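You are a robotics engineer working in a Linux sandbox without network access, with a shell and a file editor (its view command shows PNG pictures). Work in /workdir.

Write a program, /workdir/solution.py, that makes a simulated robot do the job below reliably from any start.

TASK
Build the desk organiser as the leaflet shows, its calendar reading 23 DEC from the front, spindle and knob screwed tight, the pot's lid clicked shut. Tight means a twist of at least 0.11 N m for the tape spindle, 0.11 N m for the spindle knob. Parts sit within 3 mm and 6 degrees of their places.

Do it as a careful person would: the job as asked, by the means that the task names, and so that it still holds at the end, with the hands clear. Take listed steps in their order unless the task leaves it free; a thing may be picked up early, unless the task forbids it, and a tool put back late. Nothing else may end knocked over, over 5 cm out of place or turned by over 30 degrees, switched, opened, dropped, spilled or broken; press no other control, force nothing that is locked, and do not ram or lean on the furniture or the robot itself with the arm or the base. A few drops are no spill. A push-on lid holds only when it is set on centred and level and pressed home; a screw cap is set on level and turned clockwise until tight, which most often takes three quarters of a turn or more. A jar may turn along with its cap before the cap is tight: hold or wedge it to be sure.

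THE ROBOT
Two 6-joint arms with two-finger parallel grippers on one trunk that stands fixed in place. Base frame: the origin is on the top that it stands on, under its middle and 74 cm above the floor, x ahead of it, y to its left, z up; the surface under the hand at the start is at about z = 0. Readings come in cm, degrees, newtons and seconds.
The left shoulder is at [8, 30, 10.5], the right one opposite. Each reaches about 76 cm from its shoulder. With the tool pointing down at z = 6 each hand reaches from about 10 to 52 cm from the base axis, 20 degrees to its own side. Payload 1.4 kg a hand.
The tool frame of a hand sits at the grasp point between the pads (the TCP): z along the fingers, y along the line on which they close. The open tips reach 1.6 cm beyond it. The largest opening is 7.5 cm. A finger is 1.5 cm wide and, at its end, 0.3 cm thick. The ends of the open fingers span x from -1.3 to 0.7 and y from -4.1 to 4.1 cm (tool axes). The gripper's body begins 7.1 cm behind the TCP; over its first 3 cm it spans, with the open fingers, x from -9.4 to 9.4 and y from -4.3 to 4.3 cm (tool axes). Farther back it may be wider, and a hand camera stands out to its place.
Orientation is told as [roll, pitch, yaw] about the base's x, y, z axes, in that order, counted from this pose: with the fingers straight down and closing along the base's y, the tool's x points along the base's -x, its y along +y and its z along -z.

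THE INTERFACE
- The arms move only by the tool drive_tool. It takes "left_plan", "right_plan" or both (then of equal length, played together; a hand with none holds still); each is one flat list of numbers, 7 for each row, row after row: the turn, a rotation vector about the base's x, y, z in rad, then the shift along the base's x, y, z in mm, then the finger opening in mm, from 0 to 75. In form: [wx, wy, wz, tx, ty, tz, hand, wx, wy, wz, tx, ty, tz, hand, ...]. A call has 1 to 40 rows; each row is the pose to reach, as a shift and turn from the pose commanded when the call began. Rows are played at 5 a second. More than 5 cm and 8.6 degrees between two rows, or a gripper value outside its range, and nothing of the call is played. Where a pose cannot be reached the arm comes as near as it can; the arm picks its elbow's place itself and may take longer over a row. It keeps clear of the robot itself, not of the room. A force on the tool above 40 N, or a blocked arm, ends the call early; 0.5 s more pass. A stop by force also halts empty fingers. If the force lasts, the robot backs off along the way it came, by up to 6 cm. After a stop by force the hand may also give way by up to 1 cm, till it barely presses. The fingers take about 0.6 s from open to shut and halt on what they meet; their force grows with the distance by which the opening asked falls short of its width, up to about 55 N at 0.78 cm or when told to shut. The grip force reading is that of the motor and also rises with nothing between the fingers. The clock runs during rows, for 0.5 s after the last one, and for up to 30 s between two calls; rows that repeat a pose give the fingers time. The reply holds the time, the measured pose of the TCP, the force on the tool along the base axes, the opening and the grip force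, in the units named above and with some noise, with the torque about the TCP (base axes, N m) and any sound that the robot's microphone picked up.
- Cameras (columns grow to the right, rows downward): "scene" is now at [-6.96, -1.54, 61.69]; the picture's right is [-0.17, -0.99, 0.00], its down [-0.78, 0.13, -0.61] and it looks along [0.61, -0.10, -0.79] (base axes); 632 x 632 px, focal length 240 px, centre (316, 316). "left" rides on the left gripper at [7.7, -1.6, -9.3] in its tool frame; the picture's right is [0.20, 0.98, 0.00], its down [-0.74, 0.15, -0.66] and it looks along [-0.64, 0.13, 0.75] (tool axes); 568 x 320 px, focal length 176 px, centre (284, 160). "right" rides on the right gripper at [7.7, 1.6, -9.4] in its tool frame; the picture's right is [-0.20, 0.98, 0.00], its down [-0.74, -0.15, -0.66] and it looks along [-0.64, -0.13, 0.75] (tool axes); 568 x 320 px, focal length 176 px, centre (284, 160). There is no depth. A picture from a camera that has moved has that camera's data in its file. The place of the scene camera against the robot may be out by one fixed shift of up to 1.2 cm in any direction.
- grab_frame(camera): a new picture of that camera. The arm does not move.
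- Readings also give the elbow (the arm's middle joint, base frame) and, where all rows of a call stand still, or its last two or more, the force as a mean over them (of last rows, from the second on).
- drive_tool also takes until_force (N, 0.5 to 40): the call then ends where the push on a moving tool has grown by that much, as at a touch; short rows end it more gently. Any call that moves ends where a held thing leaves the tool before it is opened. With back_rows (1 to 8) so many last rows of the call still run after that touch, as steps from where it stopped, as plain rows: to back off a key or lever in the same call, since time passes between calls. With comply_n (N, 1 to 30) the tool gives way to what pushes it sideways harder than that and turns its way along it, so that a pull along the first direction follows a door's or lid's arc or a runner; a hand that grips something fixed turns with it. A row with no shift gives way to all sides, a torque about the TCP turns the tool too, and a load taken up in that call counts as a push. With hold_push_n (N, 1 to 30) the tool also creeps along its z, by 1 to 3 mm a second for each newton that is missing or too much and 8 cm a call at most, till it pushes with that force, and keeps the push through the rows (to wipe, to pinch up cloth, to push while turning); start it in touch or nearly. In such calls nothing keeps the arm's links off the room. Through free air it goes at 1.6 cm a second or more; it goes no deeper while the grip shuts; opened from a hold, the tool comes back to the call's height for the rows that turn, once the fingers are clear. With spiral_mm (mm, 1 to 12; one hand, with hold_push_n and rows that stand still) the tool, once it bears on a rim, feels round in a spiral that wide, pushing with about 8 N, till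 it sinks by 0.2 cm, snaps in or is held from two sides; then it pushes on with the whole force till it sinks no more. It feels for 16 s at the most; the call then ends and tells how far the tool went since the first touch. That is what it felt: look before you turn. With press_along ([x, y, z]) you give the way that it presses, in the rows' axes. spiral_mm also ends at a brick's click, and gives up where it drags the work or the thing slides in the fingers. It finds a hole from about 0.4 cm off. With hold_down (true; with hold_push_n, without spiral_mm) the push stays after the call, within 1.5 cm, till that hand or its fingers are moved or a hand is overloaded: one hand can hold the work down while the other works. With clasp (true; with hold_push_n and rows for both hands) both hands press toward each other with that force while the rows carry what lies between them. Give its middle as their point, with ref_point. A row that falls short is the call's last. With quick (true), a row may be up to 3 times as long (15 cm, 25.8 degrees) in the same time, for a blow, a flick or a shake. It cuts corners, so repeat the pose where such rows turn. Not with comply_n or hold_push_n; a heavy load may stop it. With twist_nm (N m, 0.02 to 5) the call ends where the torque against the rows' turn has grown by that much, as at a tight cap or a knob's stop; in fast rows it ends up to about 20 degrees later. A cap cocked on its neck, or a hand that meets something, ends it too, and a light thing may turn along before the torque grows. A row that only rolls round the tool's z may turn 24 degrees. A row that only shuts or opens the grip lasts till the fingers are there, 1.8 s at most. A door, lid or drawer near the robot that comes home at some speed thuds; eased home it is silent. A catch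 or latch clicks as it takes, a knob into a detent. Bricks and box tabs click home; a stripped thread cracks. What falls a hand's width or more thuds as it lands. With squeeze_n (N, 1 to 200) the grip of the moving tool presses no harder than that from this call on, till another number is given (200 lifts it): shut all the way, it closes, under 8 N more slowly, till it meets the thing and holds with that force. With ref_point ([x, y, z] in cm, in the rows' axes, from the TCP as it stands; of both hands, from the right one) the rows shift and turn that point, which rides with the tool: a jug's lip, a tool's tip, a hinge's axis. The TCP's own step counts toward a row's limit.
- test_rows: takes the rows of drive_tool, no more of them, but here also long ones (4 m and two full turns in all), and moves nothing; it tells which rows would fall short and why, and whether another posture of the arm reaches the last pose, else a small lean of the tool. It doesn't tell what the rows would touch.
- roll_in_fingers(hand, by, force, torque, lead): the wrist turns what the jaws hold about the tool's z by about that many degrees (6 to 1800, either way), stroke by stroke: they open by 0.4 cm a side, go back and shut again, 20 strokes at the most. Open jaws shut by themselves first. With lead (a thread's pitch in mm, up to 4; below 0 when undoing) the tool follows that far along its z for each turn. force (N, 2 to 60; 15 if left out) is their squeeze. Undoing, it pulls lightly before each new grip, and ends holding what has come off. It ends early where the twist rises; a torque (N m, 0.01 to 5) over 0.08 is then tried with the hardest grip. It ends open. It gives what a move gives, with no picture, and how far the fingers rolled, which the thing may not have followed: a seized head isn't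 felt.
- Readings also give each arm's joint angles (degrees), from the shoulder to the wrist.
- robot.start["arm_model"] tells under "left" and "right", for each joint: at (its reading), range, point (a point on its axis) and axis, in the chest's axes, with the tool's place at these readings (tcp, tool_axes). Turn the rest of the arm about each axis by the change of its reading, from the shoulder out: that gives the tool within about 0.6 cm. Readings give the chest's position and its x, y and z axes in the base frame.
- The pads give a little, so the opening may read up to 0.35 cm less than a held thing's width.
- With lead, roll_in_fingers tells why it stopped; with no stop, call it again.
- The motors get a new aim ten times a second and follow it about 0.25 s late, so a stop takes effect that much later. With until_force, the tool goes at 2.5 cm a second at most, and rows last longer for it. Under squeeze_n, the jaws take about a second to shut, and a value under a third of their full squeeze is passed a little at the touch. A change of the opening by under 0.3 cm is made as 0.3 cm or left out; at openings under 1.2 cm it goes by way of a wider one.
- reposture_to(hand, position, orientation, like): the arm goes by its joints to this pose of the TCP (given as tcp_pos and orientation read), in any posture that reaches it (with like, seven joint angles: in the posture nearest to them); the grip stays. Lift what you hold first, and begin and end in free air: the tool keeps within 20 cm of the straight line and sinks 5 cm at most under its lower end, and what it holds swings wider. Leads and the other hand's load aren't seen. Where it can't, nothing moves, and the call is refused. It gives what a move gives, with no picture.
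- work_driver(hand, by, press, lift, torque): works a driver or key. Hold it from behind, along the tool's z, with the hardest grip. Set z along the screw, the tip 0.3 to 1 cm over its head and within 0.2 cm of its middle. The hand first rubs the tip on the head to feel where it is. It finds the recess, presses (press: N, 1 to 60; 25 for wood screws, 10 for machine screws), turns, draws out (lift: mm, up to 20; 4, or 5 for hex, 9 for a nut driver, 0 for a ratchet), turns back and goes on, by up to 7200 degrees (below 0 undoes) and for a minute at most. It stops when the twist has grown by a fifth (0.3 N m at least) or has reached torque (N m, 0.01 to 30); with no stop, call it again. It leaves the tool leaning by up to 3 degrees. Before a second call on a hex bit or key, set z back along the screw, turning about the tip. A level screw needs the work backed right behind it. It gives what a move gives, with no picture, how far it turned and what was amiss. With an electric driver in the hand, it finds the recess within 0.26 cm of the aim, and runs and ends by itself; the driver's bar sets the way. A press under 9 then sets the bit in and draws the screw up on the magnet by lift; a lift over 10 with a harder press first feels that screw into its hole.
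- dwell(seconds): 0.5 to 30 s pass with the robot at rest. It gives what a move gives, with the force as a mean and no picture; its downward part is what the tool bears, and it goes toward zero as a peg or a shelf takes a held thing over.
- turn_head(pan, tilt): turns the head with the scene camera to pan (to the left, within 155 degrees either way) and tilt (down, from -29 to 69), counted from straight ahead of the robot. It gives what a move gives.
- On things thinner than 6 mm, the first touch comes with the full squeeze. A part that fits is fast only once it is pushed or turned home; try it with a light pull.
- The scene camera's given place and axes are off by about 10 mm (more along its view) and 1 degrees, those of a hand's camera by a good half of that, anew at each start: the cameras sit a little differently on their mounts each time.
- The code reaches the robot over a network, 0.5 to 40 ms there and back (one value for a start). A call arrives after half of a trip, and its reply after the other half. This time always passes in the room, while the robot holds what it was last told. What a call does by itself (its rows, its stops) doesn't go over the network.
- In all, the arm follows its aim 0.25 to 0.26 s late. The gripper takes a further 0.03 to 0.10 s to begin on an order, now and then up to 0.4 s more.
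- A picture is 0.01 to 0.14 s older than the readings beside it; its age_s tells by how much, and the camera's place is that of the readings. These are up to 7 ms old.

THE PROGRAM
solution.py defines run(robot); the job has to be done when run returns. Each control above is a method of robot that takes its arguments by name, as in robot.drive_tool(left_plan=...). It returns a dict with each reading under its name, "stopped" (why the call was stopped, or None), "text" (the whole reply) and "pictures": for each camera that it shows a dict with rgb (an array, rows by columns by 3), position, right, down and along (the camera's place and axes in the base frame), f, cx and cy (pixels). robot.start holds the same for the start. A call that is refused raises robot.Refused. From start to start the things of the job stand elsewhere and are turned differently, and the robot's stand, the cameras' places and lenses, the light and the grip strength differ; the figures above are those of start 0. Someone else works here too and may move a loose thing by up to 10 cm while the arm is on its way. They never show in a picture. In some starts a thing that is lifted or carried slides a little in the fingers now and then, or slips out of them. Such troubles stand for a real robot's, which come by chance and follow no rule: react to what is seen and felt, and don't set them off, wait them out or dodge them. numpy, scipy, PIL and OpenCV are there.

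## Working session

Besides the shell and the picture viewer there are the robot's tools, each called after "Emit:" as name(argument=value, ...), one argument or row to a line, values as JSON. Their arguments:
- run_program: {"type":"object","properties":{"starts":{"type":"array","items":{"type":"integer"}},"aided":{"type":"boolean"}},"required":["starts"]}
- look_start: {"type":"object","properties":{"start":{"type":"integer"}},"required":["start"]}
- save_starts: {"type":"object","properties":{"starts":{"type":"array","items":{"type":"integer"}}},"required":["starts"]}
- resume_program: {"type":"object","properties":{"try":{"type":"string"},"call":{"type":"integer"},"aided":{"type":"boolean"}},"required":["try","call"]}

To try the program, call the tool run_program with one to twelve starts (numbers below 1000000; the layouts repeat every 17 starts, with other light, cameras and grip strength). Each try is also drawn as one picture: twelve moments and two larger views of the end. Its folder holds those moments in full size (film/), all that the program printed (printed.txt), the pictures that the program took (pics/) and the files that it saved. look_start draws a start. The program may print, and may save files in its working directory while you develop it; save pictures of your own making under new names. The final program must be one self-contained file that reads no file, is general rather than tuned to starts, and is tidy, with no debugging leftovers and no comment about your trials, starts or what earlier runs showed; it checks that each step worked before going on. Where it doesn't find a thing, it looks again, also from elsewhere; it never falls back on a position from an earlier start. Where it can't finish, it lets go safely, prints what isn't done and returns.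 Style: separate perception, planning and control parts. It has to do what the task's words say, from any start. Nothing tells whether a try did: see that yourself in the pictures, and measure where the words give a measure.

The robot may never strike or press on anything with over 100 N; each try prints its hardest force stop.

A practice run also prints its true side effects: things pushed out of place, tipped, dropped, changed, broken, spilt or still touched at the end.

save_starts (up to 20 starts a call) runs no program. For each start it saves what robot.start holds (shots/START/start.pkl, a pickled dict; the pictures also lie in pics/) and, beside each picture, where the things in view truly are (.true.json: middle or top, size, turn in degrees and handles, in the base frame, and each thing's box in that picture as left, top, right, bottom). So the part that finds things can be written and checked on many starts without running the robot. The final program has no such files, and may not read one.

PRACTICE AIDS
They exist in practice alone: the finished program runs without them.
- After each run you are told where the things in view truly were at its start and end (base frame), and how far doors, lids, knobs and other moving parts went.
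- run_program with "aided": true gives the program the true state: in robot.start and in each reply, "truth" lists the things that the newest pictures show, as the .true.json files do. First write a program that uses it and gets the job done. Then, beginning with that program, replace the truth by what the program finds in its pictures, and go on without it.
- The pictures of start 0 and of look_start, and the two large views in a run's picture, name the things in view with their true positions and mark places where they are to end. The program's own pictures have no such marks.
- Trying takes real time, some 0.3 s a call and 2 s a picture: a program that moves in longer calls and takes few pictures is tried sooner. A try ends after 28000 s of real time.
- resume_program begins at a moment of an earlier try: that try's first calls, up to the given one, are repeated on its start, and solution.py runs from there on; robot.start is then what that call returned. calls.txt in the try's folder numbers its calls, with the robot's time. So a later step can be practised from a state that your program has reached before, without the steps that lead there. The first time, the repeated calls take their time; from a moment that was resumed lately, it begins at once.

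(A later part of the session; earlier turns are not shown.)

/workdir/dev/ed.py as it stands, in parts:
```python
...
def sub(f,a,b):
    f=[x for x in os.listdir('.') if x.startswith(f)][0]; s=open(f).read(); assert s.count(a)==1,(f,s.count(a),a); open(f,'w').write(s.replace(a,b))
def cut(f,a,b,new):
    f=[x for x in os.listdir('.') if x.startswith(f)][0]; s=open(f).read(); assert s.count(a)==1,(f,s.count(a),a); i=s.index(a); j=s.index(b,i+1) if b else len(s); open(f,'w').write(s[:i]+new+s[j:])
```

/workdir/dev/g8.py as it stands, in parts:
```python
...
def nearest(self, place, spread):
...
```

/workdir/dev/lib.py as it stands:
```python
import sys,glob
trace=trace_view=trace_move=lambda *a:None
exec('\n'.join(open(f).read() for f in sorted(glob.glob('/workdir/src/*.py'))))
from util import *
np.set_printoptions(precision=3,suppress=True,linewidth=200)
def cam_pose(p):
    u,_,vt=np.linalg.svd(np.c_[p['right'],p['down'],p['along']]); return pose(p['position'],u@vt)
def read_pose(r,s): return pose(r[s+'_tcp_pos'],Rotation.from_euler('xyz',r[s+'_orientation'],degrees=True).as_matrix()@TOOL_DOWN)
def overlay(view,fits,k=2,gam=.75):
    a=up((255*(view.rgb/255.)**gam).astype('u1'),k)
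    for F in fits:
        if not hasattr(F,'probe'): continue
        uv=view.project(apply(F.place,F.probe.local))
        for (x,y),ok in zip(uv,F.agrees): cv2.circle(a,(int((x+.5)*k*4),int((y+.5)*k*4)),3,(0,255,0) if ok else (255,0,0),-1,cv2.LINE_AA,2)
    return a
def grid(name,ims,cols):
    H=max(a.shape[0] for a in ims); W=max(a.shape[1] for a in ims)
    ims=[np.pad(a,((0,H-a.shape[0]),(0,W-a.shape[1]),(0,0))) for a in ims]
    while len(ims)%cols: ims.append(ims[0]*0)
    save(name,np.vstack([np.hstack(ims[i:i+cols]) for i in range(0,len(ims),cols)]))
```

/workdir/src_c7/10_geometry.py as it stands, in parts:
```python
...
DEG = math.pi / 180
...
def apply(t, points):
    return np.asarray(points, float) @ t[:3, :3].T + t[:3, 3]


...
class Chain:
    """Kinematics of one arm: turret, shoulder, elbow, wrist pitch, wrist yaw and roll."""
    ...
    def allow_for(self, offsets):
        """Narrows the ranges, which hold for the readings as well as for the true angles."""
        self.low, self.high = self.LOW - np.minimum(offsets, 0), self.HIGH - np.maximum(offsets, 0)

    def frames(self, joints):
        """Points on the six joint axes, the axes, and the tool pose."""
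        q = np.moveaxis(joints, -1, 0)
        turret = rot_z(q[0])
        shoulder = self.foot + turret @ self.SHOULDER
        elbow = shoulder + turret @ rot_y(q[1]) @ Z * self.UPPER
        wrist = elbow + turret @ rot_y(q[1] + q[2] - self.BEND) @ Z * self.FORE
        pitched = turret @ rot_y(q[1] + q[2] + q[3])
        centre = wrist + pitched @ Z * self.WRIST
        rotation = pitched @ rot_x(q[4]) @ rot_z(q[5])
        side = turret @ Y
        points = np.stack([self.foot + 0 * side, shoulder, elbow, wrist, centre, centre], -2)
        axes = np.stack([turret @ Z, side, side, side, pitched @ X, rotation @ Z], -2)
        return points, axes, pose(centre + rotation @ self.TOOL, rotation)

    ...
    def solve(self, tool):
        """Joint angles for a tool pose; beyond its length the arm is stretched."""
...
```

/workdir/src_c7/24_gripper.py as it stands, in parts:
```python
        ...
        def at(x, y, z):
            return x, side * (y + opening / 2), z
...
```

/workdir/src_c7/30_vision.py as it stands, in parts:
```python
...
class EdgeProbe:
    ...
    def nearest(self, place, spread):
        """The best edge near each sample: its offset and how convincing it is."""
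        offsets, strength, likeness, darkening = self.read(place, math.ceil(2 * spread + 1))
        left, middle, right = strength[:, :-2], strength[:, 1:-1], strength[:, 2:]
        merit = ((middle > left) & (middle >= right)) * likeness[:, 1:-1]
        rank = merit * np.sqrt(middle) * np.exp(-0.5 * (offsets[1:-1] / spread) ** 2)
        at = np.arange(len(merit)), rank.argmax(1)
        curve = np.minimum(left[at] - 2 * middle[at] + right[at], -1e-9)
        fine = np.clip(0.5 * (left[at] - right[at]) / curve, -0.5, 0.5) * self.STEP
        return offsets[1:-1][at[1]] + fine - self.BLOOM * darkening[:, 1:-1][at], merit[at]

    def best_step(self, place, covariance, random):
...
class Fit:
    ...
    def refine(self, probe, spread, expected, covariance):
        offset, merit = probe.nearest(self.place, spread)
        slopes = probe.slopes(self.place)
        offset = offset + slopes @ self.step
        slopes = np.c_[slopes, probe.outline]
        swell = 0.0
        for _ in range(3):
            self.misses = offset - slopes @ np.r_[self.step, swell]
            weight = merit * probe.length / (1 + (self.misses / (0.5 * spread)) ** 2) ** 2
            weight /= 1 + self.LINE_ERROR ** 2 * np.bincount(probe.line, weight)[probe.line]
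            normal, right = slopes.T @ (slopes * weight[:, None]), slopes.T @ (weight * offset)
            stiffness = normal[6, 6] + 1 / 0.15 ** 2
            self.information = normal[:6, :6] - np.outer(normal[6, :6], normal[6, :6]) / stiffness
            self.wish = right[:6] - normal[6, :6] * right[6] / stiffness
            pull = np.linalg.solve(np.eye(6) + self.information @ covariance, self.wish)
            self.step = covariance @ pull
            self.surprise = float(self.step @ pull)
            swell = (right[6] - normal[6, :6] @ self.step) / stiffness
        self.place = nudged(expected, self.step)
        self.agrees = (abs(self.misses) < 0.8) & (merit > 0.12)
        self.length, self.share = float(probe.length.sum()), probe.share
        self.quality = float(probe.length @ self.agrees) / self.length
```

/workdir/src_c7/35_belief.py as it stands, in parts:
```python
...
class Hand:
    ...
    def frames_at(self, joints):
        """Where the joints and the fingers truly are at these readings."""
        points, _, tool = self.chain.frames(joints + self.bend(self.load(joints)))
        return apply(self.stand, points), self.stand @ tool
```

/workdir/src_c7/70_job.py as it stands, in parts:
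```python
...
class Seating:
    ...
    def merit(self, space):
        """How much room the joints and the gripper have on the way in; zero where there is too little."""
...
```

```bash
cd /workdir; cat src/70_job.py
```

```text
# ---------------------------------------------------------------------------
# Control: looking round, and handling the parts
# ---------------------------------------------------------------------------

SCREW_SQUEEZE, RUN_DOWN_TWIST, PROOF_TWIST = 32, 0.15, 0.19
MOST_STROKES = 30


class Scout:
    """Takes the pictures. One arm works at a time, while the other waits aside."""

    def __init__(self, robot, world, arms):
        self.robot, self.world, self.arms = robot, world, arms
        self.busy = None

    def use(self, side):
        if self.busy not in (None, side):
            self.arms[self.busy].park()
        self.busy = side
        return self.arms.get(side)

    def take(self, camera, things=None):
        return self.world.see(camera, self.robot.grab_frame(camera=camera)["pictures"][camera], things)

    def look(self, camera):
        view = self.take(camera)
        if self.world.missing():
            self.world.search(view)
        trace_view(self.world, view)
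        return view

    def overlook(self):
        self.use(None)
        self.world.search(self.look("scene"))

    def begin(self):
        """Gets the arms out of the way, takes stock of the table, and lets each hand find its bearings."""
        for side, arm in self.arms.items():
            arm.move(hand_pose(np.r_[arm.hand.pose[:2, 3], 15], 0, 6 * DEG))
            arm.park()
            self.take(side)
        self.overlook()
        for side, arm in self.arms.items():
            self.visit(self.world.base, arm.chain.foot * (1, 0.8, 0) + (22, 0, 2), [], [side])

    def visit(self, thing, target, earlier, sides=SIDES):
        """Looks at a point from close by with an empty hand, and from elsewhere than before."""
        sides = [side for side in sides if not self.world.load_of(self.world.hands[side])]
        side, joints = plan_view(self.world, thing, target, earlier, self.busy, sides)
        trace("view", thing.name, target, side)
        thing.searched += 3.0 * (np.linalg.norm(self.world.ground - target, axis=1) < 6)
        if side is None:
            earlier.append(target)
            return
        self.use(side).travel(joints, WIDEST)
        self.look(side)
        earlier.append(self.world.cameras[side].pose[:3, 3])

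    def watch(self, side, part):
        """Looks how the held part sits in the fingers. A divider shows the hand's camera little but its edge."""
        part.loosen(part.play(inverse(part.local), 0.05, 0.01, 0.3, 1.0))
        if part.kind.slots:
            view = self.take("scene", [self.world.base, part])
            trace_view(self.world, view)
            trace("scene", part.seen == self.world.looks, self.world.base.seen == self.world.looks, difference(part.held, part.local) / [1, 1, 1, DEG, DEG, DEG], seat_error(self.world, part)[0])
        self.look(side)
        trace("held", part.seen == self.world.looks, self.world.base.seen == self.world.looks, difference(part.held, part.local) / [1, 1, 1, DEG, DEG, DEG], seat_error(self.world, part)[0])

    def examine(self, part):
        """Measures a part anew, from several sides."""
        part.unsettle()
        earlier = []
        while part.known and len(earlier) < 3:
            self.visit(part, part.pose[:3, 3], earlier)
        self.locate(part)

    def locate(self, part):
        """Looks round until the things have been made out, this part above all."""
        world, earlier = self.world, collections.defaultdict(list)
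        for _ in range(24):
            thing, target = next_sight(world, part, self.busy)
            if thing is None:
                return
            self.visit(thing, target, earlier[thing])
            if len(earlier[thing]) % 3 == 0:
                thing.doubted()
                if not thing.known:
                    self.overlook()
        if not (world.base.known and part.known and part.sure and part.legible):
            raise Setback(f"the {part.name if world.base.known else 'base'} was not found")


class Seating:
    """Brings a held part down into its seat by feel. It goes in by one corner, which is slid to the
    well's wall before the rest is let down. Where it meets a rim, it is rubbed into the opening."""

    def __init__(self, scout, part, move, tipping, direction):
        self.scout, self.world, self.arm = scout, scout.world, scout.arms[move.side]
        self.part, self.spin, self.bite = part, move.spin, tipping.bite
        self.toward = np.r_[direction, 0.0]
        self.inset = -self.toward * np.r_[tipping.inset, 0]
        self.tilt = rot(np.cross(Z, self.toward * np.r_[tipping.lean, 0] * DEG))
        corners = apply(self.spin, part.shape.corners)
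        self.corner = corners[(corners @ self.tilt[2]).argmin()]

    def place(self, height, shift=0 * Z, tilt=UPRIGHT):
        """The part's pose with its leading corner at a height over the seat."""
        return seat_pose(self.world, self.part) @ shifted(turned(self.spin, tilt, self.corner), shift + height * Z)

    def over_opening(self, height):
        along = self.tilt @ Z * [1, 1, 0] * max(height - self.part.kind.entry - 0.5, 0)
        return self.place(height, self.inset + along, self.tilt)

    def tool(self, place):
        return place @ inverse(self.part.local)

    def merit(self, space):
        """How much room the joints and the gripper have on the way in; zero where there is too little."""
        entry, hand = self.part.kind.entry, self.arm.hand
        places = [self.over_opening(entry + 2.0), self.over_opening(entry + 0.2), self.place(entry + 0.2, 0 * Z, self.tilt)]
        joints = hand.joints_for(self.tool(np.array(places)))
        gaps = space.gaps(joints, loaded_body(hand.opening, self.part, self.part.local)).min(0)
        margin = hand.chain.margin(joints).min()
        if margin < DEG or gaps.min() < 0.05:
            return 0.0
        return min(margin / (6 * DEG), 1) * np.minimum(gaps + 0.3, 1).prod()

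    def height(self):
        """How far the part's lowest point has yet to go."""
        local = inverse(seat_pose(self.world, self.part)) @ self.part.pose
        return apply(local, self.part.shape.corners)[:, 2].min() - self.corner[2]

    def lower(self, place, aim, enough, speed, sweep):
        """Lowers the part through the poses that place gives for its heights; tells whether it got far enough."""
        axes = self.world.base.pose[:3, :3]
        self.arm.glide(self.tool(place(aim)), speed)
        trace("probe", enough, np.r_[seat_error(self.world, self.part)[0][:2], self.height()])
        for side in (1, -1):
            if self.height() > enough:
                lightly = self.tool(place(max(aim, self.height() - 0.25)))
                self.arm.rub(lightly, sweep * axes[:, 1], side * 0.2 * axes[:, 0])
                self.arm.glide(self.tool(place(aim)), speed)
                trace("rubbed", np.r_[seat_error(self.world, self.part)[0][:2], self.height()])
        return self.height() <= enough

    def attempt(self, push):
        """One try from above; push is how far the corner is aimed beyond the wall."""
        arm, part, entry, proud = self.arm, self.part, self.part.kind.entry, self.part.kind.proud
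        trace("lead", self.toward)
        arm.move(self.tool(self.over_opening(entry + 0.5)), 0.8)
        self.scout.watch(arm.side, part)
        arm.settle(self.tool(self.over_opening(entry + 0.4)), 0.07, apply(part.local, self.corner[2] * Z), 0.3)
        depth, enough = max(entry - 0.6, proud - 0.15), max(entry - 0.55 * self.bite, proud + 0.2)
        down = self.lower(self.over_opening, depth, enough, 0.15, 0.35)
        if down and self.toward.any():
            arm.glide(self.tool(self.place(depth, push * self.toward, self.tilt)), 0.2)
            arm.glide(self.tool(self.place(depth, push * self.toward)), 0.15)
            trace("slid", np.r_[seat_error(self.world, self.part)[0][:2], self.height()])
        home = proud + np.clip(entry - proud - 0.3, 0.25, 0.35)
        if down and (depth > proud or self.toward.any()):
            down = self.lower(self.place, proud - 0.15, home - 0.05, 0.3, 0.25)
        arm.hand.strain()
        self.scout.watch(arm.side, part)
        trace("down", down, np.r_[seat_error(self.world, self.part)[0][:2], self.height()])
        if down and seat_error(self.world, part)[0][2] < home + 0.03:
            return True
        part.loosen(part.play(inverse(part.local), 0.12, 0.01, 0.3, 1.5))
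        arm.move(shifted(arm.hand.pose, (entry + 0.3 - self.height()) * Z), 0.5)
        return False


class Fitter:
    """Picks parts up, puts them down and fastens them, and checks each of these steps."""

    def __init__(self, world, scout):
        self.world, self.scout = world, scout
        self.outlooks = []

    def grip(self, part, move):
        arm, planned = self.scout.use(move.side), part.pose
        tool = planned @ move.grasp
        lift = way_out_length(part, planned, tool) * way_out(tool)
        arm.travel(arm.hand.joints_for(shifted(tool, lift)), move.opening)
        scene = {thing: thing.pose[:3, 3] for thing in self.world.known()}
        self.scout.look(arm.side)
        shift = difference(planned, part.pose)
        trace("pick", part.name, "seen", part.seen == self.world.looks, shift[:3], shift[3:] / DEG)
        if norm(shift[3:]) > 15 * DEG or any(not t.known or norm(t.pose[:3, 3] - at) > 1.2 for t, at in scene.items()):
            raise Setback("something has moved")
        screened = self.world.hidden_share(arm.side, arm.hand.pose, planned[:3, 3], move.opening, part) > 0.6
        if part.seen < self.world.looks - screened:
            part.sure = False
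            raise Setback(f"the {part.name} was not made out")
        tool = part.pose @ move.grasp
        arm.settle(shifted(tool, lift), 0.3)
        arm.move(shifted(tool, 0.1 * Z), 1.0)
        arm.settle(tool, 0.15)
        arm.grip(part.kind.squeeze)
        trace("gripped", arm.hand.opening, move.width)
        if not -0.5 < arm.hand.opening - move.width < 0.3:
            arm.withdraw(part, move.opening)
            part.unsettle()
            raise Setback(f"the fingers missed the {part.name}")
        return arm

    def pick(self, part, move):
        arm = self.grip(part, move)
        self.world.grasped(part, arm.hand, move.grasp)
        trace("grasped", setattr(part, "held", part.local))
        arm.snapped = False
        arm.move(shifted(arm.hand.pose, 2.5 * Z), 0.8)

    def carry(self, part, move, goal):
        """Brings the held part to a pose in the air; the plan must still hold when it is there."""
        arm = self.scout.use(move.side)
        arm.travel(arm.hand.joints_for(goal @ inverse(part.local)))
        scene = {thing: thing.pose[:3, 3] for thing in self.world.known() if thing is not part}
        self.scout.watch(arm.side, part)
        if self.world.base.misses:
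            self.scout.look("scene")
        if self.world.base.misses or any(not thing.known or norm(thing.pose[:3, 3] - at) > 1.2 for thing, at in scene.items()):
            raise Setback("something has moved")
        slide = difference(move.grasp, inverse(part.local))
        if norm(slide[:3]) > 0.45 or norm(slide[3:]) > 6 * DEG:
            raise Setback(f"the {part.name} has slid in the fingers")
        return arm

    def let_go(self, arm, part, opening, seated=False):
        arm.ease()
        if seated:
            self.world.lodge(part)
        else:
            part.detach()
            part.loosen(part.play(np.eye(4), 0.08, 0.08, 1.0, 1.0))
        arm.withdraw(part, opening)
        self.scout.look(arm.side)
        part.sure = part.seen == self.world.looks
        trace("released", part.sure, seat_error(self.world, part)[0], seat_error(self.world, part)[1] / DEG)

    def set_down(self, part, move):
        arm = self.carry(part, move, shifted(move.spot, 2 * Z))
        arm.move(shifted(move.spot, 0.4 * Z) @ inverse(part.local), 0.8)
        arm.glide(shifted(move.spot, -0.1 * Z) @ inverse(part.local), 0.2)
        self.let_go(arm, part, move.opening)

    def put_back(self, part):
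        """Returns a held part to where it was taken; failing that, lowers it where it is."""
        side = next(side for side in SIDES if self.world.hands[side] is part.holder)
        move = Move(side, inverse(part.local), part.held_width, part.held_width + 2 * PICK_GAP, None, part.origin)
        try:
            self.set_down(part, move)
        except Setback:
            if part.holder:
                arm, height = self.scout.arms[side], apply(part.pose, part.shape.corners)[:, 2].min()
                arm.glide(shifted(arm.hand.pose, -height * Z), 0.5, arm.FREE_LEAN, until_force=12)
                self.let_go(arm, part, move.opening)

    def seatings(self, part, move):
        """The ways to bring the held part into its seat, the roomiest first."""
        space, tipping = Space(self.world, move.side, part, alone=True), part.kind.tipping
        ways = [Seating(self.scout, part, move, tipping, direction) for direction in tipping.directions]
        merits = np.array([way.merit(space) / (1 + rank / 6) for rank, way in enumerate(ways)])
        trace("merits", merits)
        return [ways[i] for i in np.argsort(-merits)[:3] if merits[i]] or [Seating(self.scout, part, move, LEVEL, (0, 0))]

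    def insert(self, part, move):
        """Sets the held part into its well or on its stud."""
        ways, above = self.seatings(part, move), part.kind.entry + 2.0
        arm = self.carry(part, move, ways[0].over_opening(above))
        for way, push in zip(itertools.cycle(ways), (0.3, 0.4, 0.3, 0.6)):
            if way.attempt(push):
                return arm
        arm.move(way.tool(way.over_opening(above)), 0.8)
        raise Setback(f"the {part.name} did not go in")

    def stroke(self, arm, part, grasp, proof):
        """Turns the gripped part clockwise; tells whether the twist rose, and how far it went."""
        before, path = arm.hand.pose, screw_stroke(self.world, arm.side, part, grasp, -1)
        if proof:
            free = arm.play(path[:13], 3.0, 4 * DEG, twist_nm=PROOF_TWIST)
        else:
            free = arm.play(path, 3.0, 8 * DEG, twist_nm=RUN_DOWN_TWIST)
        angle = -yaw_of(arm.hand.pose @ inverse(before)) % (2 * math.pi)
        angle = angle if angle < 300 * DEG else 0.0
        part.local = shifted(part.local, -PITCH * angle / (2 * math.pi) * Z)
        part.loosen(doubt(0.01, 0.04, 0.1, 0))
        self.world.base.loosen(doubt(0.1, 0, 0, 0.6))
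        trace("turned", angle / DEG, free, arm.hand.joints[5] / DEG)
        return not free

    def run_down(self, arm, part, move):
        """Turns the gripped part down its stud, stroke by stroke, and proves it with a harder twist."""
        grasp, proof = inverse(part.pose) @ arm.hand.pose, False
        self.world.lodge(part)
        for _ in range(MOST_STROKES):
            stiff = self.stroke(arm, part, grasp, proof)
            if proof and stiff:
                part.fastened = True
                return
            grasp, proof, arm.opening = move.grasp, stiff, move.opening
            back = screw_stroke(self.world, arm.side, part, grasp, 1)
            arm.play(back[:14] if proof else back, 4.0, 24 * DEG, pause=True, quick=True)
            arm.relax()
            self.scout.look(arm.side)
            trace("stroke", part.seen == self.world.looks, seat_error(self.world, part)[0], self.world.base.pose[:3, 3], yaw_of(self.world.base.pose) / DEG)
            arm.grip(SCREW_SQUEEZE)
            if abs(arm.hand.opening - move.width) > 0.4:
                part.unsettle()
                raise Setback(f"the {part.name} is not on its stud")

    def screw(self, arm, part, move):
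        arm.ease()
        try:
            self.run_down(arm, part, move)
        finally:
            arm.withdraw(part, move.opening)
            self.scout.look(arm.side)
        trace("screwed", part.seen == self.world.looks, seat_error(self.world, part)[0], seat_error(self.world, part)[1] / DEG)

    def click(self, arm, part, move):
        """Presses the gripped lid down until it is heard to snap home."""
        arm.grip(FIRM)
        for depth in (2.5, 4.0):
            if not arm.snapped:
                arm.press(arm.hand.pose, depth, 32)
        part.fastened = arm.snapped
        self.let_go(arm, part, move.opening, True)

    def reconsider(self, part):
        """With no move in sight: empties the hand, and looks anew at the part and at its seat."""
        if part.holder:
            self.put_back(part)
        for place in (part.pose, seat_pose(self.world, part)):
            self.scout.visit(self.world.base, place[:3, 3], self.outlooks)

    def perform(self, part, move):
        fasten = self.screw if part.kind.fastening == "screw" else self.click
        if part.seated:
            return fasten(self.grip(part, move), part, move)
        if not part.holder:
            self.pick(part, move)
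        if move.spot is not None:
            self.set_down(part, move)
        elif part.kind.fastening:
            fasten(self.insert(part, move), part, move)
        else:
            self.let_go(self.insert(part, move), part, move.width + 2 * RELEASE_GAP, True)

    def advance(self, part):
        """Takes the part one step nearer to being in its seat and fast."""
        world = self.world
        self.scout.locate(part)
        world.review(part)
        if not (part.holder or part.seated) and norm(seat_error(world, part)[0]) < 1.5:
            self.scout.examine(part)
            world.review(part)
        if part.done:
            return
        move = plan_move(world, part)
        if move is None:
            self.reconsider(part)
            raise Setback(f"there is no way to take the {part.name} to its place")
        trace_move(self, part, move)
        try:
            self.perform(part, move)
        except Setback:
            part.failures.append(world.hands[move.side].pose)
            raise


# ---------------------------------------------------------------------------
# The job
# ---------------------------------------------------------------------------

ROUNDS_A_PART = 12


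class Job:
    def __init__(self, robot):
        self.world = World(robot.start)
        self.arms = {side: Arm(robot, self.world, side) for side in SIDES}
        self.scout = Scout(robot, self.world, self.arms)
        self.fitter = Fitter(self.world, self.scout)
        self.parts = [self.world.things[kind.name] for kind in PARTS]
        self.rounds, self.trouble = collections.Counter(), "it did not stay in its place"

    def next_part(self):
        """The part in hand, else the first one in the leaflet's order that is not done."""
        return min((part for part in self.parts if not part.done), key=lambda part: not part.holder, default=None)

    def review(self):
        for part in self.parts:
            if part.known and part.seated:
                self.world.review(part)

    def work_on(self, part):
        """One round of work on a part. After a setback the next round begins from what is then known."""
        self.rounds[part] += 1
        if self.rounds[part] > ROUNDS_A_PART:
            raise Setback(f"the {part.name} could not be fitted ({self.trouble})")
        try:
            self.fitter.advance(part)
        except Setback as setback:
            self.trouble = setback
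            trace("SETBACK", setback)
        self.review()

    def inspect(self):
        """Looks over the organiser once more, and checks each part's seat."""
        earlier = []
        for x in (-10, 0, 10):
            self.scout.visit(self.world.base, apply(self.world.base.pose, (x, 0, 4)), earlier)
        self.review()
        trace("final", *[(part.name, part.seen > self.world.looks - 3, seat_error(self.world, part)[0], round(seat_error(self.world, part)[1] / DEG, 1)) for part in self.parts])

    def assemble(self):
        while part := self.next_part():
            self.work_on(part)
            if not self.next_part():
                self.inspect()

    def finish(self):
        """Empties the hands and takes them away."""
        for part in self.parts:
            if part.holder:
                self.fitter.put_back(part)
        self.scout.use(None)


def run(robot):
    job = Job(robot)
    for stage in ((job.scout.begin, job.assemble), (job.finish,)):
        try:
            for step in stage:
                step()
        except (Setback, robot.Refused) as trouble:
            print(f"Stopped: {trouble}.")
    undone = [part.name for part in job.parts if not part.done]
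    print(f"Not done: {', '.join(undone)}." if undone else "The organiser is built.")
```

```bash
cd /workdir/dev; cat ed.py; cat p3.py; cat rp.py | head -80; cat ../exp/trace.py; grep -n "margin\|\.low\|\.high\|allow_for" ../src/*.py ../exp/trace.py *.py | grep -v "^../src/[23]0\|^../src/25"
```

```text
import os
os.chdir('/workdir/src')
def sub(f,a,b):
    f=[x for x in os.listdir('.') if x.startswith(f)][0]; s=open(f).read(); assert s.count(a)==1,(f,s.count(a),a); open(f,'w').write(s.replace(a,b))
def cut(f,a,b,new):
    f=[x for x in os.listdir('.') if x.startswith(f)][0]; s=open(f).read(); assert s.count(a)==1,(f,s.count(a),a); i=s.index(a); j=s.index(b,i+1) if b else len(s); open(f,'w').write(s[:i]+new+s[j:])
from rp import *
# p3.py RUN... : plans the whole job offline from a run's first snapshot
def plan_all(run,only=None):
    n=int(sorted(glob.glob(rundir(run)+'/snap*.pkl'))[0][-8:-4]); w=state(run,n,'snap'); out=[]
    for s in SIDES: w.hands[s].follow(w.hands[s].chain.forward(w.hands[s].joints_for(PARKED[s])))
    scout=types.SimpleNamespace(world=w,arms={s:types.SimpleNamespace(hand=h,chain=h.chain) for s,h in w.hands.items()}); fitter=Fitter(w,scout)
    for k in PARTS:
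        t=w.things[k.name]
        if not t.known: print(run,k.name,'unknown'); continue
        t.attach(None); line=''; t0=time.time()
        for i in range(4 if not only or any(o in k.name for o in only) else 0):
            m=plan_move(w,t)
            if m is None: line+=' NO PLAN '+str(t.pose[:3,3].round(1)); break
            dest=m.spot if m.spot is not None else seat_pose(w,t)@m.spin
            h=w.hands[m.side]; a=t.pose@m.grasp; b=dest@m.grasp; S=Space(w,m.side,t,True); S.blind=False
            lean=lambda T: round(math.acos(min(1,-T[2,2]))/DEG)
            line+=' %s%d>%d%s'%(m.side[0],lean(a),lean(b),'(tight)'*bool(m.opening<min(m.width+1,7.4)))
            goal=shifted(dest,2*Z)
            if m.spot is None:
                t.parent=h; t.local=inverse(m.grasp); h.opening=m.width; ways=fitter.seatings(t,m); h.opening=WIDEST; goal=ways[0].over_opening(k.entry+2); t.parent=None
                if k.tipping is not LEVEL: line+=' '+''.join('(%.0f,%.0f)'%tuple(x.toward[:2]) for x in ways[:1])+'x%d'%len(ways)
            r=S.route(h.joints_for(shifted(a,2.5*Z)),h.joints_for(goal@m.grasp),loaded_body(m.width,t,inverse(m.grasp)))
            if r is None: line+=' NO ROUTE'
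            t.local=dest
            if m.spot is None: break
        if line and (k.tipping is not LEVEL or 'NO' in line or 'tight' in line or i): out.append(k.name+line+(' %ds'%(time.time()-t0))*(time.time()-t0>4))
        t.local=seat_pose(w,t); w.review(t); t.fastened=True
    print(run,'; '.join(out),flush=True)
if __name__=='__main__':
    for r in sys.argv[1:]: plan_all(r)
from t1 import *
import types
src=open('/workdir/exp/trace.py').read(); exec(src[src.index('def restore'):src.index('def trace_view')])
def rundir(r): return sorted(glob.glob('/workdir/runs/%s*'%r),key=len)[0]
def picture(r,n):
    d=rundir(r); L=pickle.load(open(d+'/log.pkl','rb')); t=open(d+'/log.txt').read(); first=int(t.split('FIRST ')[1].split()[0]) if 'FIRST ' in t else 0
    e=L[n-1-first]; cam=e[1]['camera']; p=dict(e[3][cam]); p['rgb']=cv2.imread(d+'/p%04d.png'%n)[...,::-1].copy(); return cam,p
def state(r,n,name='pre'):
    d=rundir(r); w=World(pickle.load(open(d+'/start.pkl','rb'))); job=types.SimpleNamespace(world=w,arms={},scout=types.SimpleNamespace()); restore(job,d+'/%s%04d.pkl'%(name,n)); return w
def desc(T):
    z=T[:3,2]; return "%s lean%3.0f yaw%4.0f"%(T[:3,3].round(1),math.acos(min(1,-z[2]))/DEG,math.atan2(-T[0,1],T[1,1])/DEG)


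# ---- development only ----
import pickle, time, os
np.set_printoptions(precision=2, suppress=True, linewidth=200)
T0 = time.process_time(); NCALL = [0]; JOB = [None]; WALL = collections.Counter()
_init = Job.__init__
def init(self, robot):
    _init(self, robot); JOB[0] = self
    if ONLY: self.parts = [p for p in self.parts if any(o in p.name for o in ONLY)]
class DevStop(BaseException): pass
RUBS = [0]
Job.__init__ = init
import sys, builtins
OUT = [open('log.txt', 'w'), sys.stdout]; SUMMARY = []
def print(*a, file=None, **k):
    builtins.print(*a, file=file or OUT[0], flush=True)
    if str(a[0]).startswith(('Stopped', 'Not done', 'The org')): SUMMARY.append(str(a[0])[:110])
def trace(*a):
    RUBS[0] += a[0] == 'rubbed'
    if a[0] == 'SETBACK':
        SUMMARY.append("%d %s" % (NCALL[0], str(a[1]).replace("the ", "")[:45]))
        if len(SUMMARY) > MAXSET: raise DevStop
    print(' ', *[round(float(x), 2) if isinstance(x, (float, np.floating)) else x for x in a])
def desc(T):
    z = T[:3, 2]; return '%s lean%.0f yaw%.0f' % (T[:3, 3].round(1), math.acos(min(1, -z[2])) / DEG, math.atan2(-T[0, 1], T[1, 1]) / DEG)
def trace_move(job, part, m):
    dest = m.spot if m.spot is not None else seat_pose(job.world, part) @ m.spin
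    print('MOVE call %d cpu %d %s %s %s -> %s %s' % (NCALL[0], time.process_time() - T0, part.name, m.side, desc(part.pose @ m.grasp), desc(dest @ m.grasp), 'seat' if m.spot is None else 'spot'), flush=True)
    snapshot(JOB[0])
def snapshot(job, name='snap'):
    w = job.world; S = dict(cov=w.belief.covariance, busy=job.scout.busy, world={k: getattr(w, k) for k in ('mounts', 'whites', 'looks')}, members=[], arms={s: (a.command, a.opening) for s, a in job.arms.items()})
    for m in w.belief.members:
        d = {k: v for k, v in m.__dict__.items() if k not in ('belief', 'kind', 'shape', 'chain', 'parent')}
        if hasattr(m, 'parent'): d['parent'] = None if m.parent is None else w.belief.members.index(m.parent)
        S['members'].append(d)
    pickle.dump(S, open(name + '%04d.pkl' % NCALL[0], 'wb'))
def restore(job, path):
    S = pickle.load(open(path, 'rb')); w = job.world; w.belief.covariance = S['cov']; job.scout.busy = S['busy']; w.__dict__.update(S['world'])
    for m, d in zip(w.belief.members, S['members']):
        if 'known' in d: d['placed'] = d.pop('known')
        if 'joints' in d: d.setdefault('reading', d['joints'])
        m.__dict__.update(d)
        if d.get('parent') is not None: m.parent = w.belief.members[d['parent']]
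    for s, a in job.arms.items(): a.command, a.opening = S['arms'][s]
def trace_view(w, v):
    k = 2; a = cv2.resize((255 * (v.rgb / 255.) ** .75).astype('u1'), None, fx=k, fy=k, interpolation=cv2.INTER_CUBIC); C = w.cameras[v.camera].pose
    for t in w.known():
        P = inverse(C) @ t.pose
        if not v.shows(apply(P, t.shape.edges[::8, :3])).any(): continue
        pr = EdgeProbe(v, t.shape, P, C[2, :3], w.blockers(v, t))
        for x, y in v.project(apply(P, pr.local)): cv2.circle(a, (int((x + .5) * k * 4), int((y + .5) * k * 4)), 3, (0, 255, 0) if t.seen == w.looks else (255, 0, 0), -1, cv2.LINE_AA, 2)
    cv2.imwrite('o%04d.jpg' % NCALL[0], (a if v.camera == 'scene' else a[::-1, ::-1])[..., ::-1])
    odd = [t.name + ('' if t.known else ':missing') + ('' if t.sure or not t.known else '?') + ('' if t.legible else ':illegible') for t in w.things.values() if not t.fixture and not (t.sure and t.legible) or not t.known]
    print('  look', NCALL[0], v.camera, ', '.join(odd), flush=True)
class Spy:
    def __init__(s, robot): s.robot = robot; s.start = robot.start; s.Refused = robot.Refused; s.log = []; s.clock = 0
    def __getattr__(s, name):
        def call(**kw):
            t = time.time(); r = getattr(s.robot, name)(**kw); NCALL[0] += 1; WALL[name] += time.time() - t
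            if name == 'grab_frame' and JOB[0]: snapshot(JOB[0], 'pre')
            cv2.imwrite('p%04d.png' % NCALL[0], list(r['pictures'].values())[0]['rgb'][..., ::-1]) if name == 'grab_frame' else None
            s.log.append((name, kw, {k: v for k, v in r.items() if k != 'pictures'}, {c: {k: v for k, v in p.items() if k != 'rgb'} for c, p in r.get('pictures', {}).items()}))
            if name != 'grab_frame':
                s.clock = r['clock']
                if s.clock > CLOCK: raise DevStop
                keys = ('clock', 'left', 'right', 'chest', 'head pan', 'stops so far')
                extra = [l for l in r['text'].split('\n') if l.strip() and not l.startswith(keys)]
                side = kw.get('hand') or ('left' if 'left_plan' in kw else 'right')
                if extra or r['stopped'] or VERBOSE: print('   >', NCALL[0], name, {k: v for k, v in kw.items() if 'plan' not in k}, 't', r['clock'], 'F', r.get(side + '_wrist_force'), 'grip', r.get(side + '_opening'), r.get(side + '_gripper_force'), 'STOP' if r['stopped'] else '', extra, flush=True)
            return r
        return call
VERBOSE = False; RESUME = None; ONLY = None; CLOCK = 1700; MAXSET = 8; HOOK = None
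real_run = run
def run(robot):
    spy = Spy(robot)
    try:
        if RESUME:
            NCALL[0] = int(RESUME[-8:-4]); print('FIRST', NCALL[0]); spy.start = pickle.load(open(os.path.dirname(RESUME) + '/start.pkl', 'rb'))
            Scout.begin = lambda self: restore(JOB[0], RESUME)
        pickle.dump(spy.start, open('start.pkl', 'wb'))
        if HOOK: job = Job(spy); job.scout.begin(); return HOOK(job)
        real_run(spy)
    except DevStop: SUMMARY.append('DEVSTOP')
    except Exception as e:
        import traceback; traceback.print_exc(file=OUT[0]); SUMMARY.append('EXCEPTION %r' % e)
    finally:
        pickle.dump(spy.log, open('log.pkl', 'wb')); print('calls', NCALL[0], 'cpu', time.process_time() - T0, {k: round(v) for k, v in WALL.items()}, file=OUT[0])
        builtins.print('calls %d t %d rubs %d; ' % (NCALL[0], spy.clock, RUBS[0]) + '; '.join(SUMMARY)[-500:])
../src/10_geometry.py:123:        self.low, self.high = self.LOW, self.HIGH
../src/10_geometry.py:125:    def allow_for(self, offsets):
../src/10_geometry.py:127:        self.low, self.high = self.LOW - np.minimum(offsets, 0), self.HIGH - np.maximum(offsets, 0)
../src/10_geometry.py:162:    def margin(self, joints):
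../src/10_geometry.py:165:        return np.minimum((joints - self.low) / (1, 1, 3, 1, 1, 1), self.high - joints).min(-1)
../src/35_belief.py:159:        self.chain.allow_for(self.errors[:6])
../src/35_belief.py:184:        lack = abs(joints - joints.clip(self.chain.low, self.chain.high)).sum(-1)
../src/40_world.py:294:                margin = -0.1 if other.fixture or other.seated else 0.05
../src/40_world.py:295:                rows += [(solid, back @ place, margin) for solid, place in other.placed_solids()]
../src/50_routes.py:103:        return np.clip(np.vstack([a, b, middles]), chain.low + 2 * DEG, chain.high - 2 * DEG)
../src/50_routes.py:137:    margin = hand.chain.margin(joints)
../src/50_routes.py:138:    return np.where(margin > DEG, 3 * DEG / np.maximum(margin, DEG), math.inf)
../src/55_moves.py:45:    margins = hand.chain.margin(joints)
../src/55_moves.py:47:    free = (margins >= min(4 * DEG, margins[0])) & (gaps >= np.minimum(0.3, gaps[0] - 0.2)).all(1)
../src/55_moves.py:137:        if min(gaps.min(), own) < (-0.1 if seat else 0.1) or space.hand.chain.margin(joints).min() < DEG / 2:
../src/60_arm.py:86:        within = path.clip(np.minimum(self.chain.low, here), np.maximum(self.chain.high, here))
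../src/70_job.py:123:        margin = hand.chain.margin(joints).min()
../src/70_job.py:124:        if margin < DEG or gaps.min() < 0.05:
../src/70_job.py:126:        return min(margin / (6 * DEG), 1) * np.minimum(gaps + 0.3, 1).prod()
../src/70_job.py:154:        down = self.lower(self.over_opening, depth, enough, 0.15, 0.35)
../src/70_job.py:161:            down = self.lower(self.place, proud - 0.15, home - 0.05, 0.3, 0.25)
d2.py:10:    rows.append((round(float(g.min()),2),ob,round(float(own),2),side,desc(tool),round(float(P.costs[row,col]),1),round(float(sp.hand.chain.margin(J).min()/DEG),1),(J[-1]/DEG).round().tolist()))
d5.py:17:    print(side,desc(tool),'c%.1f'%P.costs[r,c],'own%.2f'%own,'m%.1f'%(space.hand.chain.margin(joints).min()/DEG),[(names[side][i],round(gaps[i],2)) for i in o])
d6.py:15:            if space.hand.chain.margin(joints).min()<DEG/2: continue
d8.py:8:    g=sp.gaps(j,gripper_body(2.0)).min(0); print(side,desc(tool),(j[0]/DEG).round(),'margin',(sp.hand.chain.margin(j).min()/DEG).round(1),'table',g[0].round(1),'own',g[1].round(1),'obs',g[2:].min().round(1))
g1.py:4:print('offsets',h.errors[:6]/DEG, ch.low/DEG, ch.high/DEG)
k1.py:161:    def margin(self, tool):
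k1.py:178:            assert s.ch.margin(T)>0.5*DEG,(T,s.ch.solve(T)/DEG)
k1.py:211:                if arm.ch.margin(T)<3*DEG: continue
```

```bash
cd /workdir/dev; cat t1.py | head -20; ls ../runs | tr '\n' ' '; export OMP_NUM_THREADS=1; R=$(ls ../runs | grep '^023'); echo $R; time python3 p3.py $R > /tmp/p3_before.txt; cut -c1-400 /tmp/p3_before.txt
```

```text
from lib import *
import time
NAME={'organiser base':'base','month bar':'month bar','clip pot':'pot','clip pot lid':'lid','tape spindle':'spindle'}
def compare(w,tr):
    o=[]
    for t in w.things.values():
        if not t.known: o.append(t.name+':MISSING'); continue
        key={'base':'base','divider':'divider','cup':'cup','cube':'cube','bar':'bar','pot':'clip pot','roll':'roll','lid':'lid','spindle':'spindle'}.get(t.name.split()[-1])
        c=[x for x in tr if key and x['name'].endswith(key)]
        if not c: continue
        b=w.base.pose; tb=tr[0]; G=pose(tb['centre'][:2]+[0],rot_z(tb['yaw']*DEG))@inverse(b)
        d=min(norm((apply(G,t.pose[:3,3])-x['centre'])[:2]) for x in c)
        if d>.7: o.append('%s:%.1f%s'%(t.name,d,t.pose[:3,3].round(1)))
        if not t.legible and 'cube' in t.name+'' or (not t.legible and 'bar' in t.name): o.append(t.name+':illegible')
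    return ' '.join(o)
def show(w,v,k=2):
    a=up((255*(v.rgb/255.)**.75).astype('u1'),k); C=w.cameras[v.camera].pose
    for t in w.known():
        Zp=inverse(C)@t.pose; pr=EdgeProbe(v,t.shape,Zp,C[2,:3],w.blockers(v,t))
        for x,y in v.project(apply(Zp,pr.local)): cv2.circle(a,(int((x+.5)*k*4),int((y+.5)*k*4)),3,(0,255,0) if t.seen==w.looks else (255,0,0),-1,cv2.LINE_AA,2)
002_start0 003_start2 003_start9 004_start0 005_start1 005_start13 005_start16 005_start3 005_start4 005_start5 005_start7 005_start9 006_start16 007_start16 008_start16 009_start16 010_start0 010_start1 010_start2 010_start3 011_start16 011_start2 011_start5 011_start7 012_start0 012_start1 012_start16 012_start3 012_start4 012_start9 013_start0 013_start1 013_start10 013_start6 013_start8 013_start9 014_start17 014_start18 014_start20 014_start21 014_start22 014_start26 015_start20 016_start19 016_start23 016_start24 016_start25 016_start27 016_start28 016_start29 016_start30 016_start31 016_start32 016_start33 016_start35 017_start24 019_start41 020_start34 020_start37 020_start38 020_start39 020_start40 020_start43 020_start44 020_start48 020_start52 020_start54 020_start58 020_start69 022_start75 023_start100 023_start101 023_start37 023_start39 023_start44 023_start58 023_start87 023_start93 023_start96 023_start97 023_start98 023_start99 024_start99 025_start99 026_start102 026_start103 026_start104 026_start106 023_start100 023_start101 023_start37 023_start39 023_start44 023_start58 023_start87 023_start93 023_start96 023_start97 023_start98 023_start99
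023_start100 knob r3>23 r0>0; teal divider l15>15 (-1,0)x1; orange divider l7>8 (-1,0)x1; yellow divider l0>0 (-1,0)x1; white divider l7>8 (1,0)x2; teal cube l8>7 (1,-1)x3; orange cube l0>0 r8>7 (1,1)x3 4s; month bar l15>15 (1,-1)x3; pot r0>0 (1,0)x3; teal cup r0>0 (1,0)x3; orange cup r8>7 (1,0)x3; yellow cup r0>0 (1,0)x3
023_start101 teal divider l23>23 (-1,0)x1; orange divider l15>15 (-1,0)x1; yellow divider l7>8 (-1,0)x1; white divider l0>0 (-1,0)x1; teal cube l15>15 (-1,-1)x3; orange cube l0>0 r15>15 (0,1)x3; month bar l15>15 (1,-1)x3; pot r0>0 (1,0)x3; teal cup r13>15 (1,0)x3; orange cup r2>0 (1,0)x3; yellow cup r3>15 (1,0)x3
023_start37 teal divider l15>15 (-1,0)x1; orange divider l7>8 (-1,0)x1; yellow divider l7>8 (-1,0)x2; white divider l0>0 (-1,0)x1; teal cube l0>0 l45>45 l8>7 (1,-1)x3 6s; orange cube l0>0 r15>15 (0,1)x3; month bar l15>15 (1,-1)x3; pot r0>0 (1,0)x3; teal cup r8>8 r38>52 (1,0)x3; orange cup r0>0 (1,0)x3; yellow cup r0>0 (1,0)x3
023_start39 teal divider l15>15 (-1,0)x1; orange divider l15>15 (-1,0)x2; yellow divider l7>8 (-1,0)x1; white divider l7>8 (-1,0)x2; teal cube l8>7 (-1,1)x3; orange cube l0>0 r0>0 (1,1)x3; month bar l15>15 (-1,-1)x2; pot r0>0 (1,0)x3; teal cup r0>0 (1,0)x3; orange cup r0>0 (1,0)x3; yellow cup r0>0 (1,0)x3
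023_start44 teal divider l15>15 (-1,0)x1; orange divider l8>7 (-1,0)x1; yellow divider l8>7 (-1,0)x1; white divider l7>7 (1,0)x2; teal cube r15>15 (-1,-1)x3; orange cube l0>0 r0>0 (1,1)x3; month bar l14>15 (-1,-1)x3; pot r0>0 (1,0)x3; teal cup r0>0 (1,0)x3; orange cup r18>30 (1,0)x3; yellow cup r7>23 (1,0)x3
023_start58 teal divider l15>15 (-1,0)x1; orange divider l8>8 (-1,0)x1; yellow divider r45>45 (1,0)x2; white divider l0>0 (-1,0)x1; teal cube l15>15 (-1,-1)x3; orange cube l0>0 r15>15 (0,1)x3; month bar l7>8 (-1,-1)x3; pot r7>7 (1,0)x3; teal cup r0>0 (1,0)x3; orange cup r0>0 (1,0)x3; yellow cup r0>0 (1,0)x3
023_start87 teal divider l15>15 (-1,0)x1; orange divider l7>8 (-1,0)x1; yellow divider l0>0 (-1,0)x1; white divider l0>0 (-1,0)x1; teal cube l7>7 (1,-1)x3; orange cube l0>0 r0>0 (1,1)x3; month bar l15>15 (1,-1)x3; pot r0>0 (1,0)x3; teal cup r1>0 (1,0)x3; orange cup r0>0 (1,0)x3; yellow cup r1>0 (1,0)x3
023_start93 teal divider l14>15 (-1,0)x1; orange divider l8>8 (-1,0)x1; yellow divider l7>8 (-1,0)x2; white divider l0>0 (-1,0)x1; teal cube l14>15 (-1,-1)x3; orange cube l0>0 r0>0 (1,1)x3; month bar l16>15 (1,-1)x3; pot r0>0 (1,0)x3; teal cup r16>15 (1,0)x3; orange cup r14>30 (1,0)x3; yellow cup r1>0 (1,0)x3
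023_start96 teal divider l23>23 (-1,0)x1; orange divider l15>15 (-1,0)x1; yellow divider l7>8 (-1,0)x1; white divider l8>8 (1,0)x2; teal cube l15>15 (-1,-1)x3; orange cube l0>0 r0>0 (1,1)x3; month bar l15>15 (-1,-1)x3; pot r5>0 (1,0)x3; teal cup r7>7 (1,0)x3; orange cup r23>22 (1,0)x3; yellow cup r0>0 (1,0)x3
023_start97 teal divider l15>15 (-1,0)x1; orange divider l8>8 (-1,0)x1; yellow divider l0>0 (-1,0)x1; white divider l8>8 (1,0)x2; teal cube l15>15 (-1,-1)x3; orange cube l1>0 r0>0 (1,1)x3; month bar l16>15 (1,-1)x3; pot r0>0 (1,0)x3; teal cup r0>0 (1,0)x3; orange cup r22>22 (1,0)x3; yellow cup r3>15 (1,0)x3
023_start98 teal divider l15>15 (-1,0)x1; orange divider l15>15 (-1,0)x2; yellow divider l7>8 (-1,0)x1; white divider l0>0 (-1,0)x1; teal cube l8>7 (-1,1)x3; orange cube l0>0 r0>0 (1,1)x3; month bar l15>15 (-1,-1)x3; pot r0>0 (1,0)x3; teal cup r0>0 (1,0)x3; orange cup r19>22 (1,0)x3; yellow cup r0>0 (1,0)x3
023_start99 knob r12>15 r0>0; teal divider l15>15 (-1,0)x1; orange divider l8>7 (-1,0)x1; yellow divider l8>7 (-1,0)x1; white divider l7>7 (1,0)x2; teal cube l7>7 (0,-1)x3; orange cube l0>0 r0>0 (1,1)x3; month bar l15>15 (-1,-1)x3; pot r0>0 (1,0)x3; teal cup r0>0 (1,0)x3; orange cup r11>23 (1,0)x3; yellow cup r0>0 (1,0)x3
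real	1m25.711s
user	1m21.762s
sys	0m3.919s
```

```bash
cd /workdir/dev; cat > /tmp/e1.py <<'EOF'
from ed import *
# 1. blur
sub('30','''        return offsets[1:-1][at[1]] + fine - self.BLOOM * darkening[:, 1:-1][at], merit[at]
''','''        blur = min(self.STEP * math.sqrt((merit[at] @ middle[at] + 1e-9) / (merit[at] @ -curve + 1e-9)), 1.3)
        return offsets[1:-1][at[1]] + fine - self.BLOOM * blur ** 2 * darkening[:, 1:-1][at], merit[at], blur
''')
sub('30','''        """The best edge near each sample: its offset and how convincing it is."""''','''        """The best edge near each sample, as its offset and how convincing it is, and the edges' blur."""''')
sub('30','offset, merit = probe.nearest(self.place, spread)','offset, merit, blur = probe.nearest(self.place, spread)')
sub('30','(abs(self.misses) < 0.8)','(abs(self.misses) < max(0.8, blur))')
# 2. limits
cut('10','        self.low, self.high = self.LOW, self.HIGH\n','    def frames','\n')
cut('10','\n    def margin(self, joints):',None,'')
sub('35','        self.chain.allow_for(self.errors[:6])\n','')
sub('35','joints.clip(self.chain.low, self.chain.high)','joints.clip(*self.limits(joints))')
sub('35','''        return apply(self.stand, points), self.stand @ tool
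''','''        return apply(self.stand, points), self.stand @ tool

    def limits(self, joints):
        """The ends of the joints' ranges, which hold for the readings as well as for the true angles."""
        offsets = np.clip(self.chain.solve(self.frames_at(joints)[1]) - joints, -12 * DEG, 12 * DEG)
        return Chain.LOW - np.minimum(offsets, 0), Chain.HIGH - np.maximum(offsets, 0)

    def margin(self, joints):
        """How far the nearest joint is from its end; below zero when out of reach.
        A nearly straight elbow adds little to the reach, so its last degrees count less."""
        low, high = self.limits(joints)
        return np.minimum((joints - low) / (1, 1, 3, 1, 1, 1), high - joints).min(-1)
''')
sub('50','''        return np.clip(np.vstack([a, b, middles]), chain.low + 2 * DEG, chain.high - 2 * DEG)
''','''        postures = np.vstack([a, b, middles]).clip(Chain.LOW, Chain.HIGH)
        low, high = self.hand.limits(postures)
        return postures.clip(low + 2 * DEG, high - 2 * DEG)
''')
sub('50','hand.chain.margin(joints)','hand.margin(joints)')
sub('55','margins = hand.chain.margin(joints)','margins = hand.margin(joints)')
sub('55','space.hand.chain.margin(joints)','space.hand.margin(joints)')
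sub('60','''        within = path.clip(np.minimum(self.chain.low, here), np.maximum(self.chain.high, here))
''','''        low, high = self.hand.limits(path)
        within = path.clip(np.minimum(low, here), np.maximum(high, here))
''')
sub('70','hand.chain.margin(joints)','hand.margin(joints)')
EOF
PYTHONPATH=/workdir/dev:$PYTHONPATH python3 /tmp/e1.py 2>&1 | tail -3; cd /workdir; diff -r src src_c7 | head -100; head -20 dev/lib.py
```

```text
diff -r src/10_geometry.py src_c7/10_geometry.py
122a123,127
>         self.low, self.high = self.LOW, self.HIGH
> 
>     def allow_for(self, offsets):
>         """Narrows the ranges, which hold for the readings as well as for the true angles."""
>         self.low, self.high = self.LOW - np.minimum(offsets, 0), self.HIGH - np.maximum(offsets, 0)
155a161,165
> 
>     def margin(self, joints):
>         """How far the nearest joint is from its end; below zero when out of reach.
>         A nearly straight elbow adds little to the reach, so its last degrees count less."""
>         return np.minimum((joints - self.low) / (1, 1, 3, 1, 1, 1), self.high - joints).min(-1)
diff -r src/30_vision.py src_c7/30_vision.py
176c176
<         """The best edge near each sample, as its offset and how convincing it is, and the edges' blur."""
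---
>         """The best edge near each sample: its offset and how convincing it is."""
184,185c184
<         blur = min(self.STEP * math.sqrt((merit[at] @ middle[at] + 1e-9) / (merit[at] @ -curve + 1e-9)), 1.3)
<         return offsets[1:-1][at[1]] + fine - self.BLOOM * blur ** 2 * darkening[:, 1:-1][at], merit[at], blur
---
>         return offsets[1:-1][at[1]] + fine - self.BLOOM * darkening[:, 1:-1][at], merit[at]
238c237
<         offset, merit, blur = probe.nearest(self.place, spread)
---
>         offset, merit = probe.nearest(self.place, spread)
256c255
<         self.agrees = (abs(self.misses) < max(0.8, blur)) & (merit > 0.12)
---
>         self.agrees = (abs(self.misses) < 0.8) & (merit > 0.12)
diff -r src/35_belief.py src_c7/35_belief.py
158a159
>         self.chain.allow_for(self.errors[:6])
183c184
<         lack = abs(joints - joints.clip(*self.limits(joints))).sum(-1)
---
>         lack = abs(joints - joints.clip(self.chain.low, self.chain.high)).sum(-1)
190,200d190
< 
<     def limits(self, joints):
<         """The ends of the joints' ranges, which hold for the readings as well as for the true angles."""
<         offsets = np.clip(self.chain.solve(self.frames_at(joints)[1]) - joints, -12 * DEG, 12 * DEG)
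<         return Chain.LOW - np.minimum(offsets, 0), Chain.HIGH - np.maximum(offsets, 0)
< 
<     def margin(self, joints):
<         """How far the nearest joint is from its end; below zero when out of reach.
<         A nearly straight elbow adds little to the reach, so its last degrees count less."""
<         low, high = self.limits(joints)
<         return np.minimum((joints - low) / (1, 1, 3, 1, 1, 1), high - joints).min(-1)
diff -r src/50_routes.py src_c7/50_routes.py
103,105c103
<         postures = np.vstack([a, b, middles]).clip(Chain.LOW, Chain.HIGH)
<         low, high = self.hand.limits(postures)
<         return postures.clip(low + 2 * DEG, high - 2 * DEG)
---
>         return np.clip(np.vstack([a, b, middles]), chain.low + 2 * DEG, chain.high - 2 * DEG)
139c137
<     margin = hand.margin(joints)
---
>     margin = hand.chain.margin(joints)
diff -r src/55_moves.py src_c7/55_moves.py
45c45
<     margins = hand.margin(joints)
---
>     margins = hand.chain.margin(joints)
137c137
<         if min(gaps.min(), own) < (-0.1 if seat else 0.1) or space.hand.margin(joints).min() < DEG / 2:
---
>         if min(gaps.min(), own) < (-0.1 if seat else 0.1) or space.hand.chain.margin(joints).min() < DEG / 2:
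diff -r src/60_arm.py src_c7/60_arm.py
86,87c86
<         low, high = self.hand.limits(path)
<         within = path.clip(np.minimum(low, here), np.maximum(high, here))
---
>         within = path.clip(np.minimum(self.chain.low, here), np.maximum(self.chain.high, here))
diff -r src/70_job.py src_c7/70_job.py
123c123
<         margin = hand.margin(joints).min()
---
>         margin = hand.chain.margin(joints).min()
import sys,glob
trace=trace_view=trace_move=lambda *a:None
exec('\n'.join(open(f).read() for f in sorted(glob.glob('/workdir/src/*.py'))))
from util import *
np.set_printoptions(precision=3,suppress=True,linewidth=200)
def cam_pose(p):
    u,_,vt=np.linalg.svd(np.c_[p['right'],p['down'],p['along']]); return pose(p['position'],u@vt)
def read_pose(r,s): return pose(r[s+'_tcp_pos'],Rotation.from_euler('xyz',r[s+'_orientation'],degrees=True).as_matrix()@TOOL_DOWN)
def overlay(view,fits,k=2,gam=.75):
    a=up((255*(view.rgb/255.)**gam).astype('u1'),k)
    for F in fits:
        if not hasattr(F,'probe'): continue
        uv=view.project(apply(F.place,F.probe.local))
        for (x,y),ok in zip(uv,F.agrees): cv2.circle(a,(int((x+.5)*k*4),int((y+.5)*k*4)),3,(0,255,0) if ok else (255,0,0),-1,cv2.LINE_AA,2)
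    return a
def grid(name,ims,cols):
    H=max(a.shape[0] for a in ims); W=max(a.shape[1] for a in ims)
    ims=[np.pad(a,((0,H-a.shape[0]),(0,W-a.shape[1]),(0,0))) for a in ims]
    while len(ims)%cols: ims.append(ims[0]*0)
    save(name,np.vstack([np.hstack(ims[i:i+cols]) for i in range(0,len(ims),cols)]))
```

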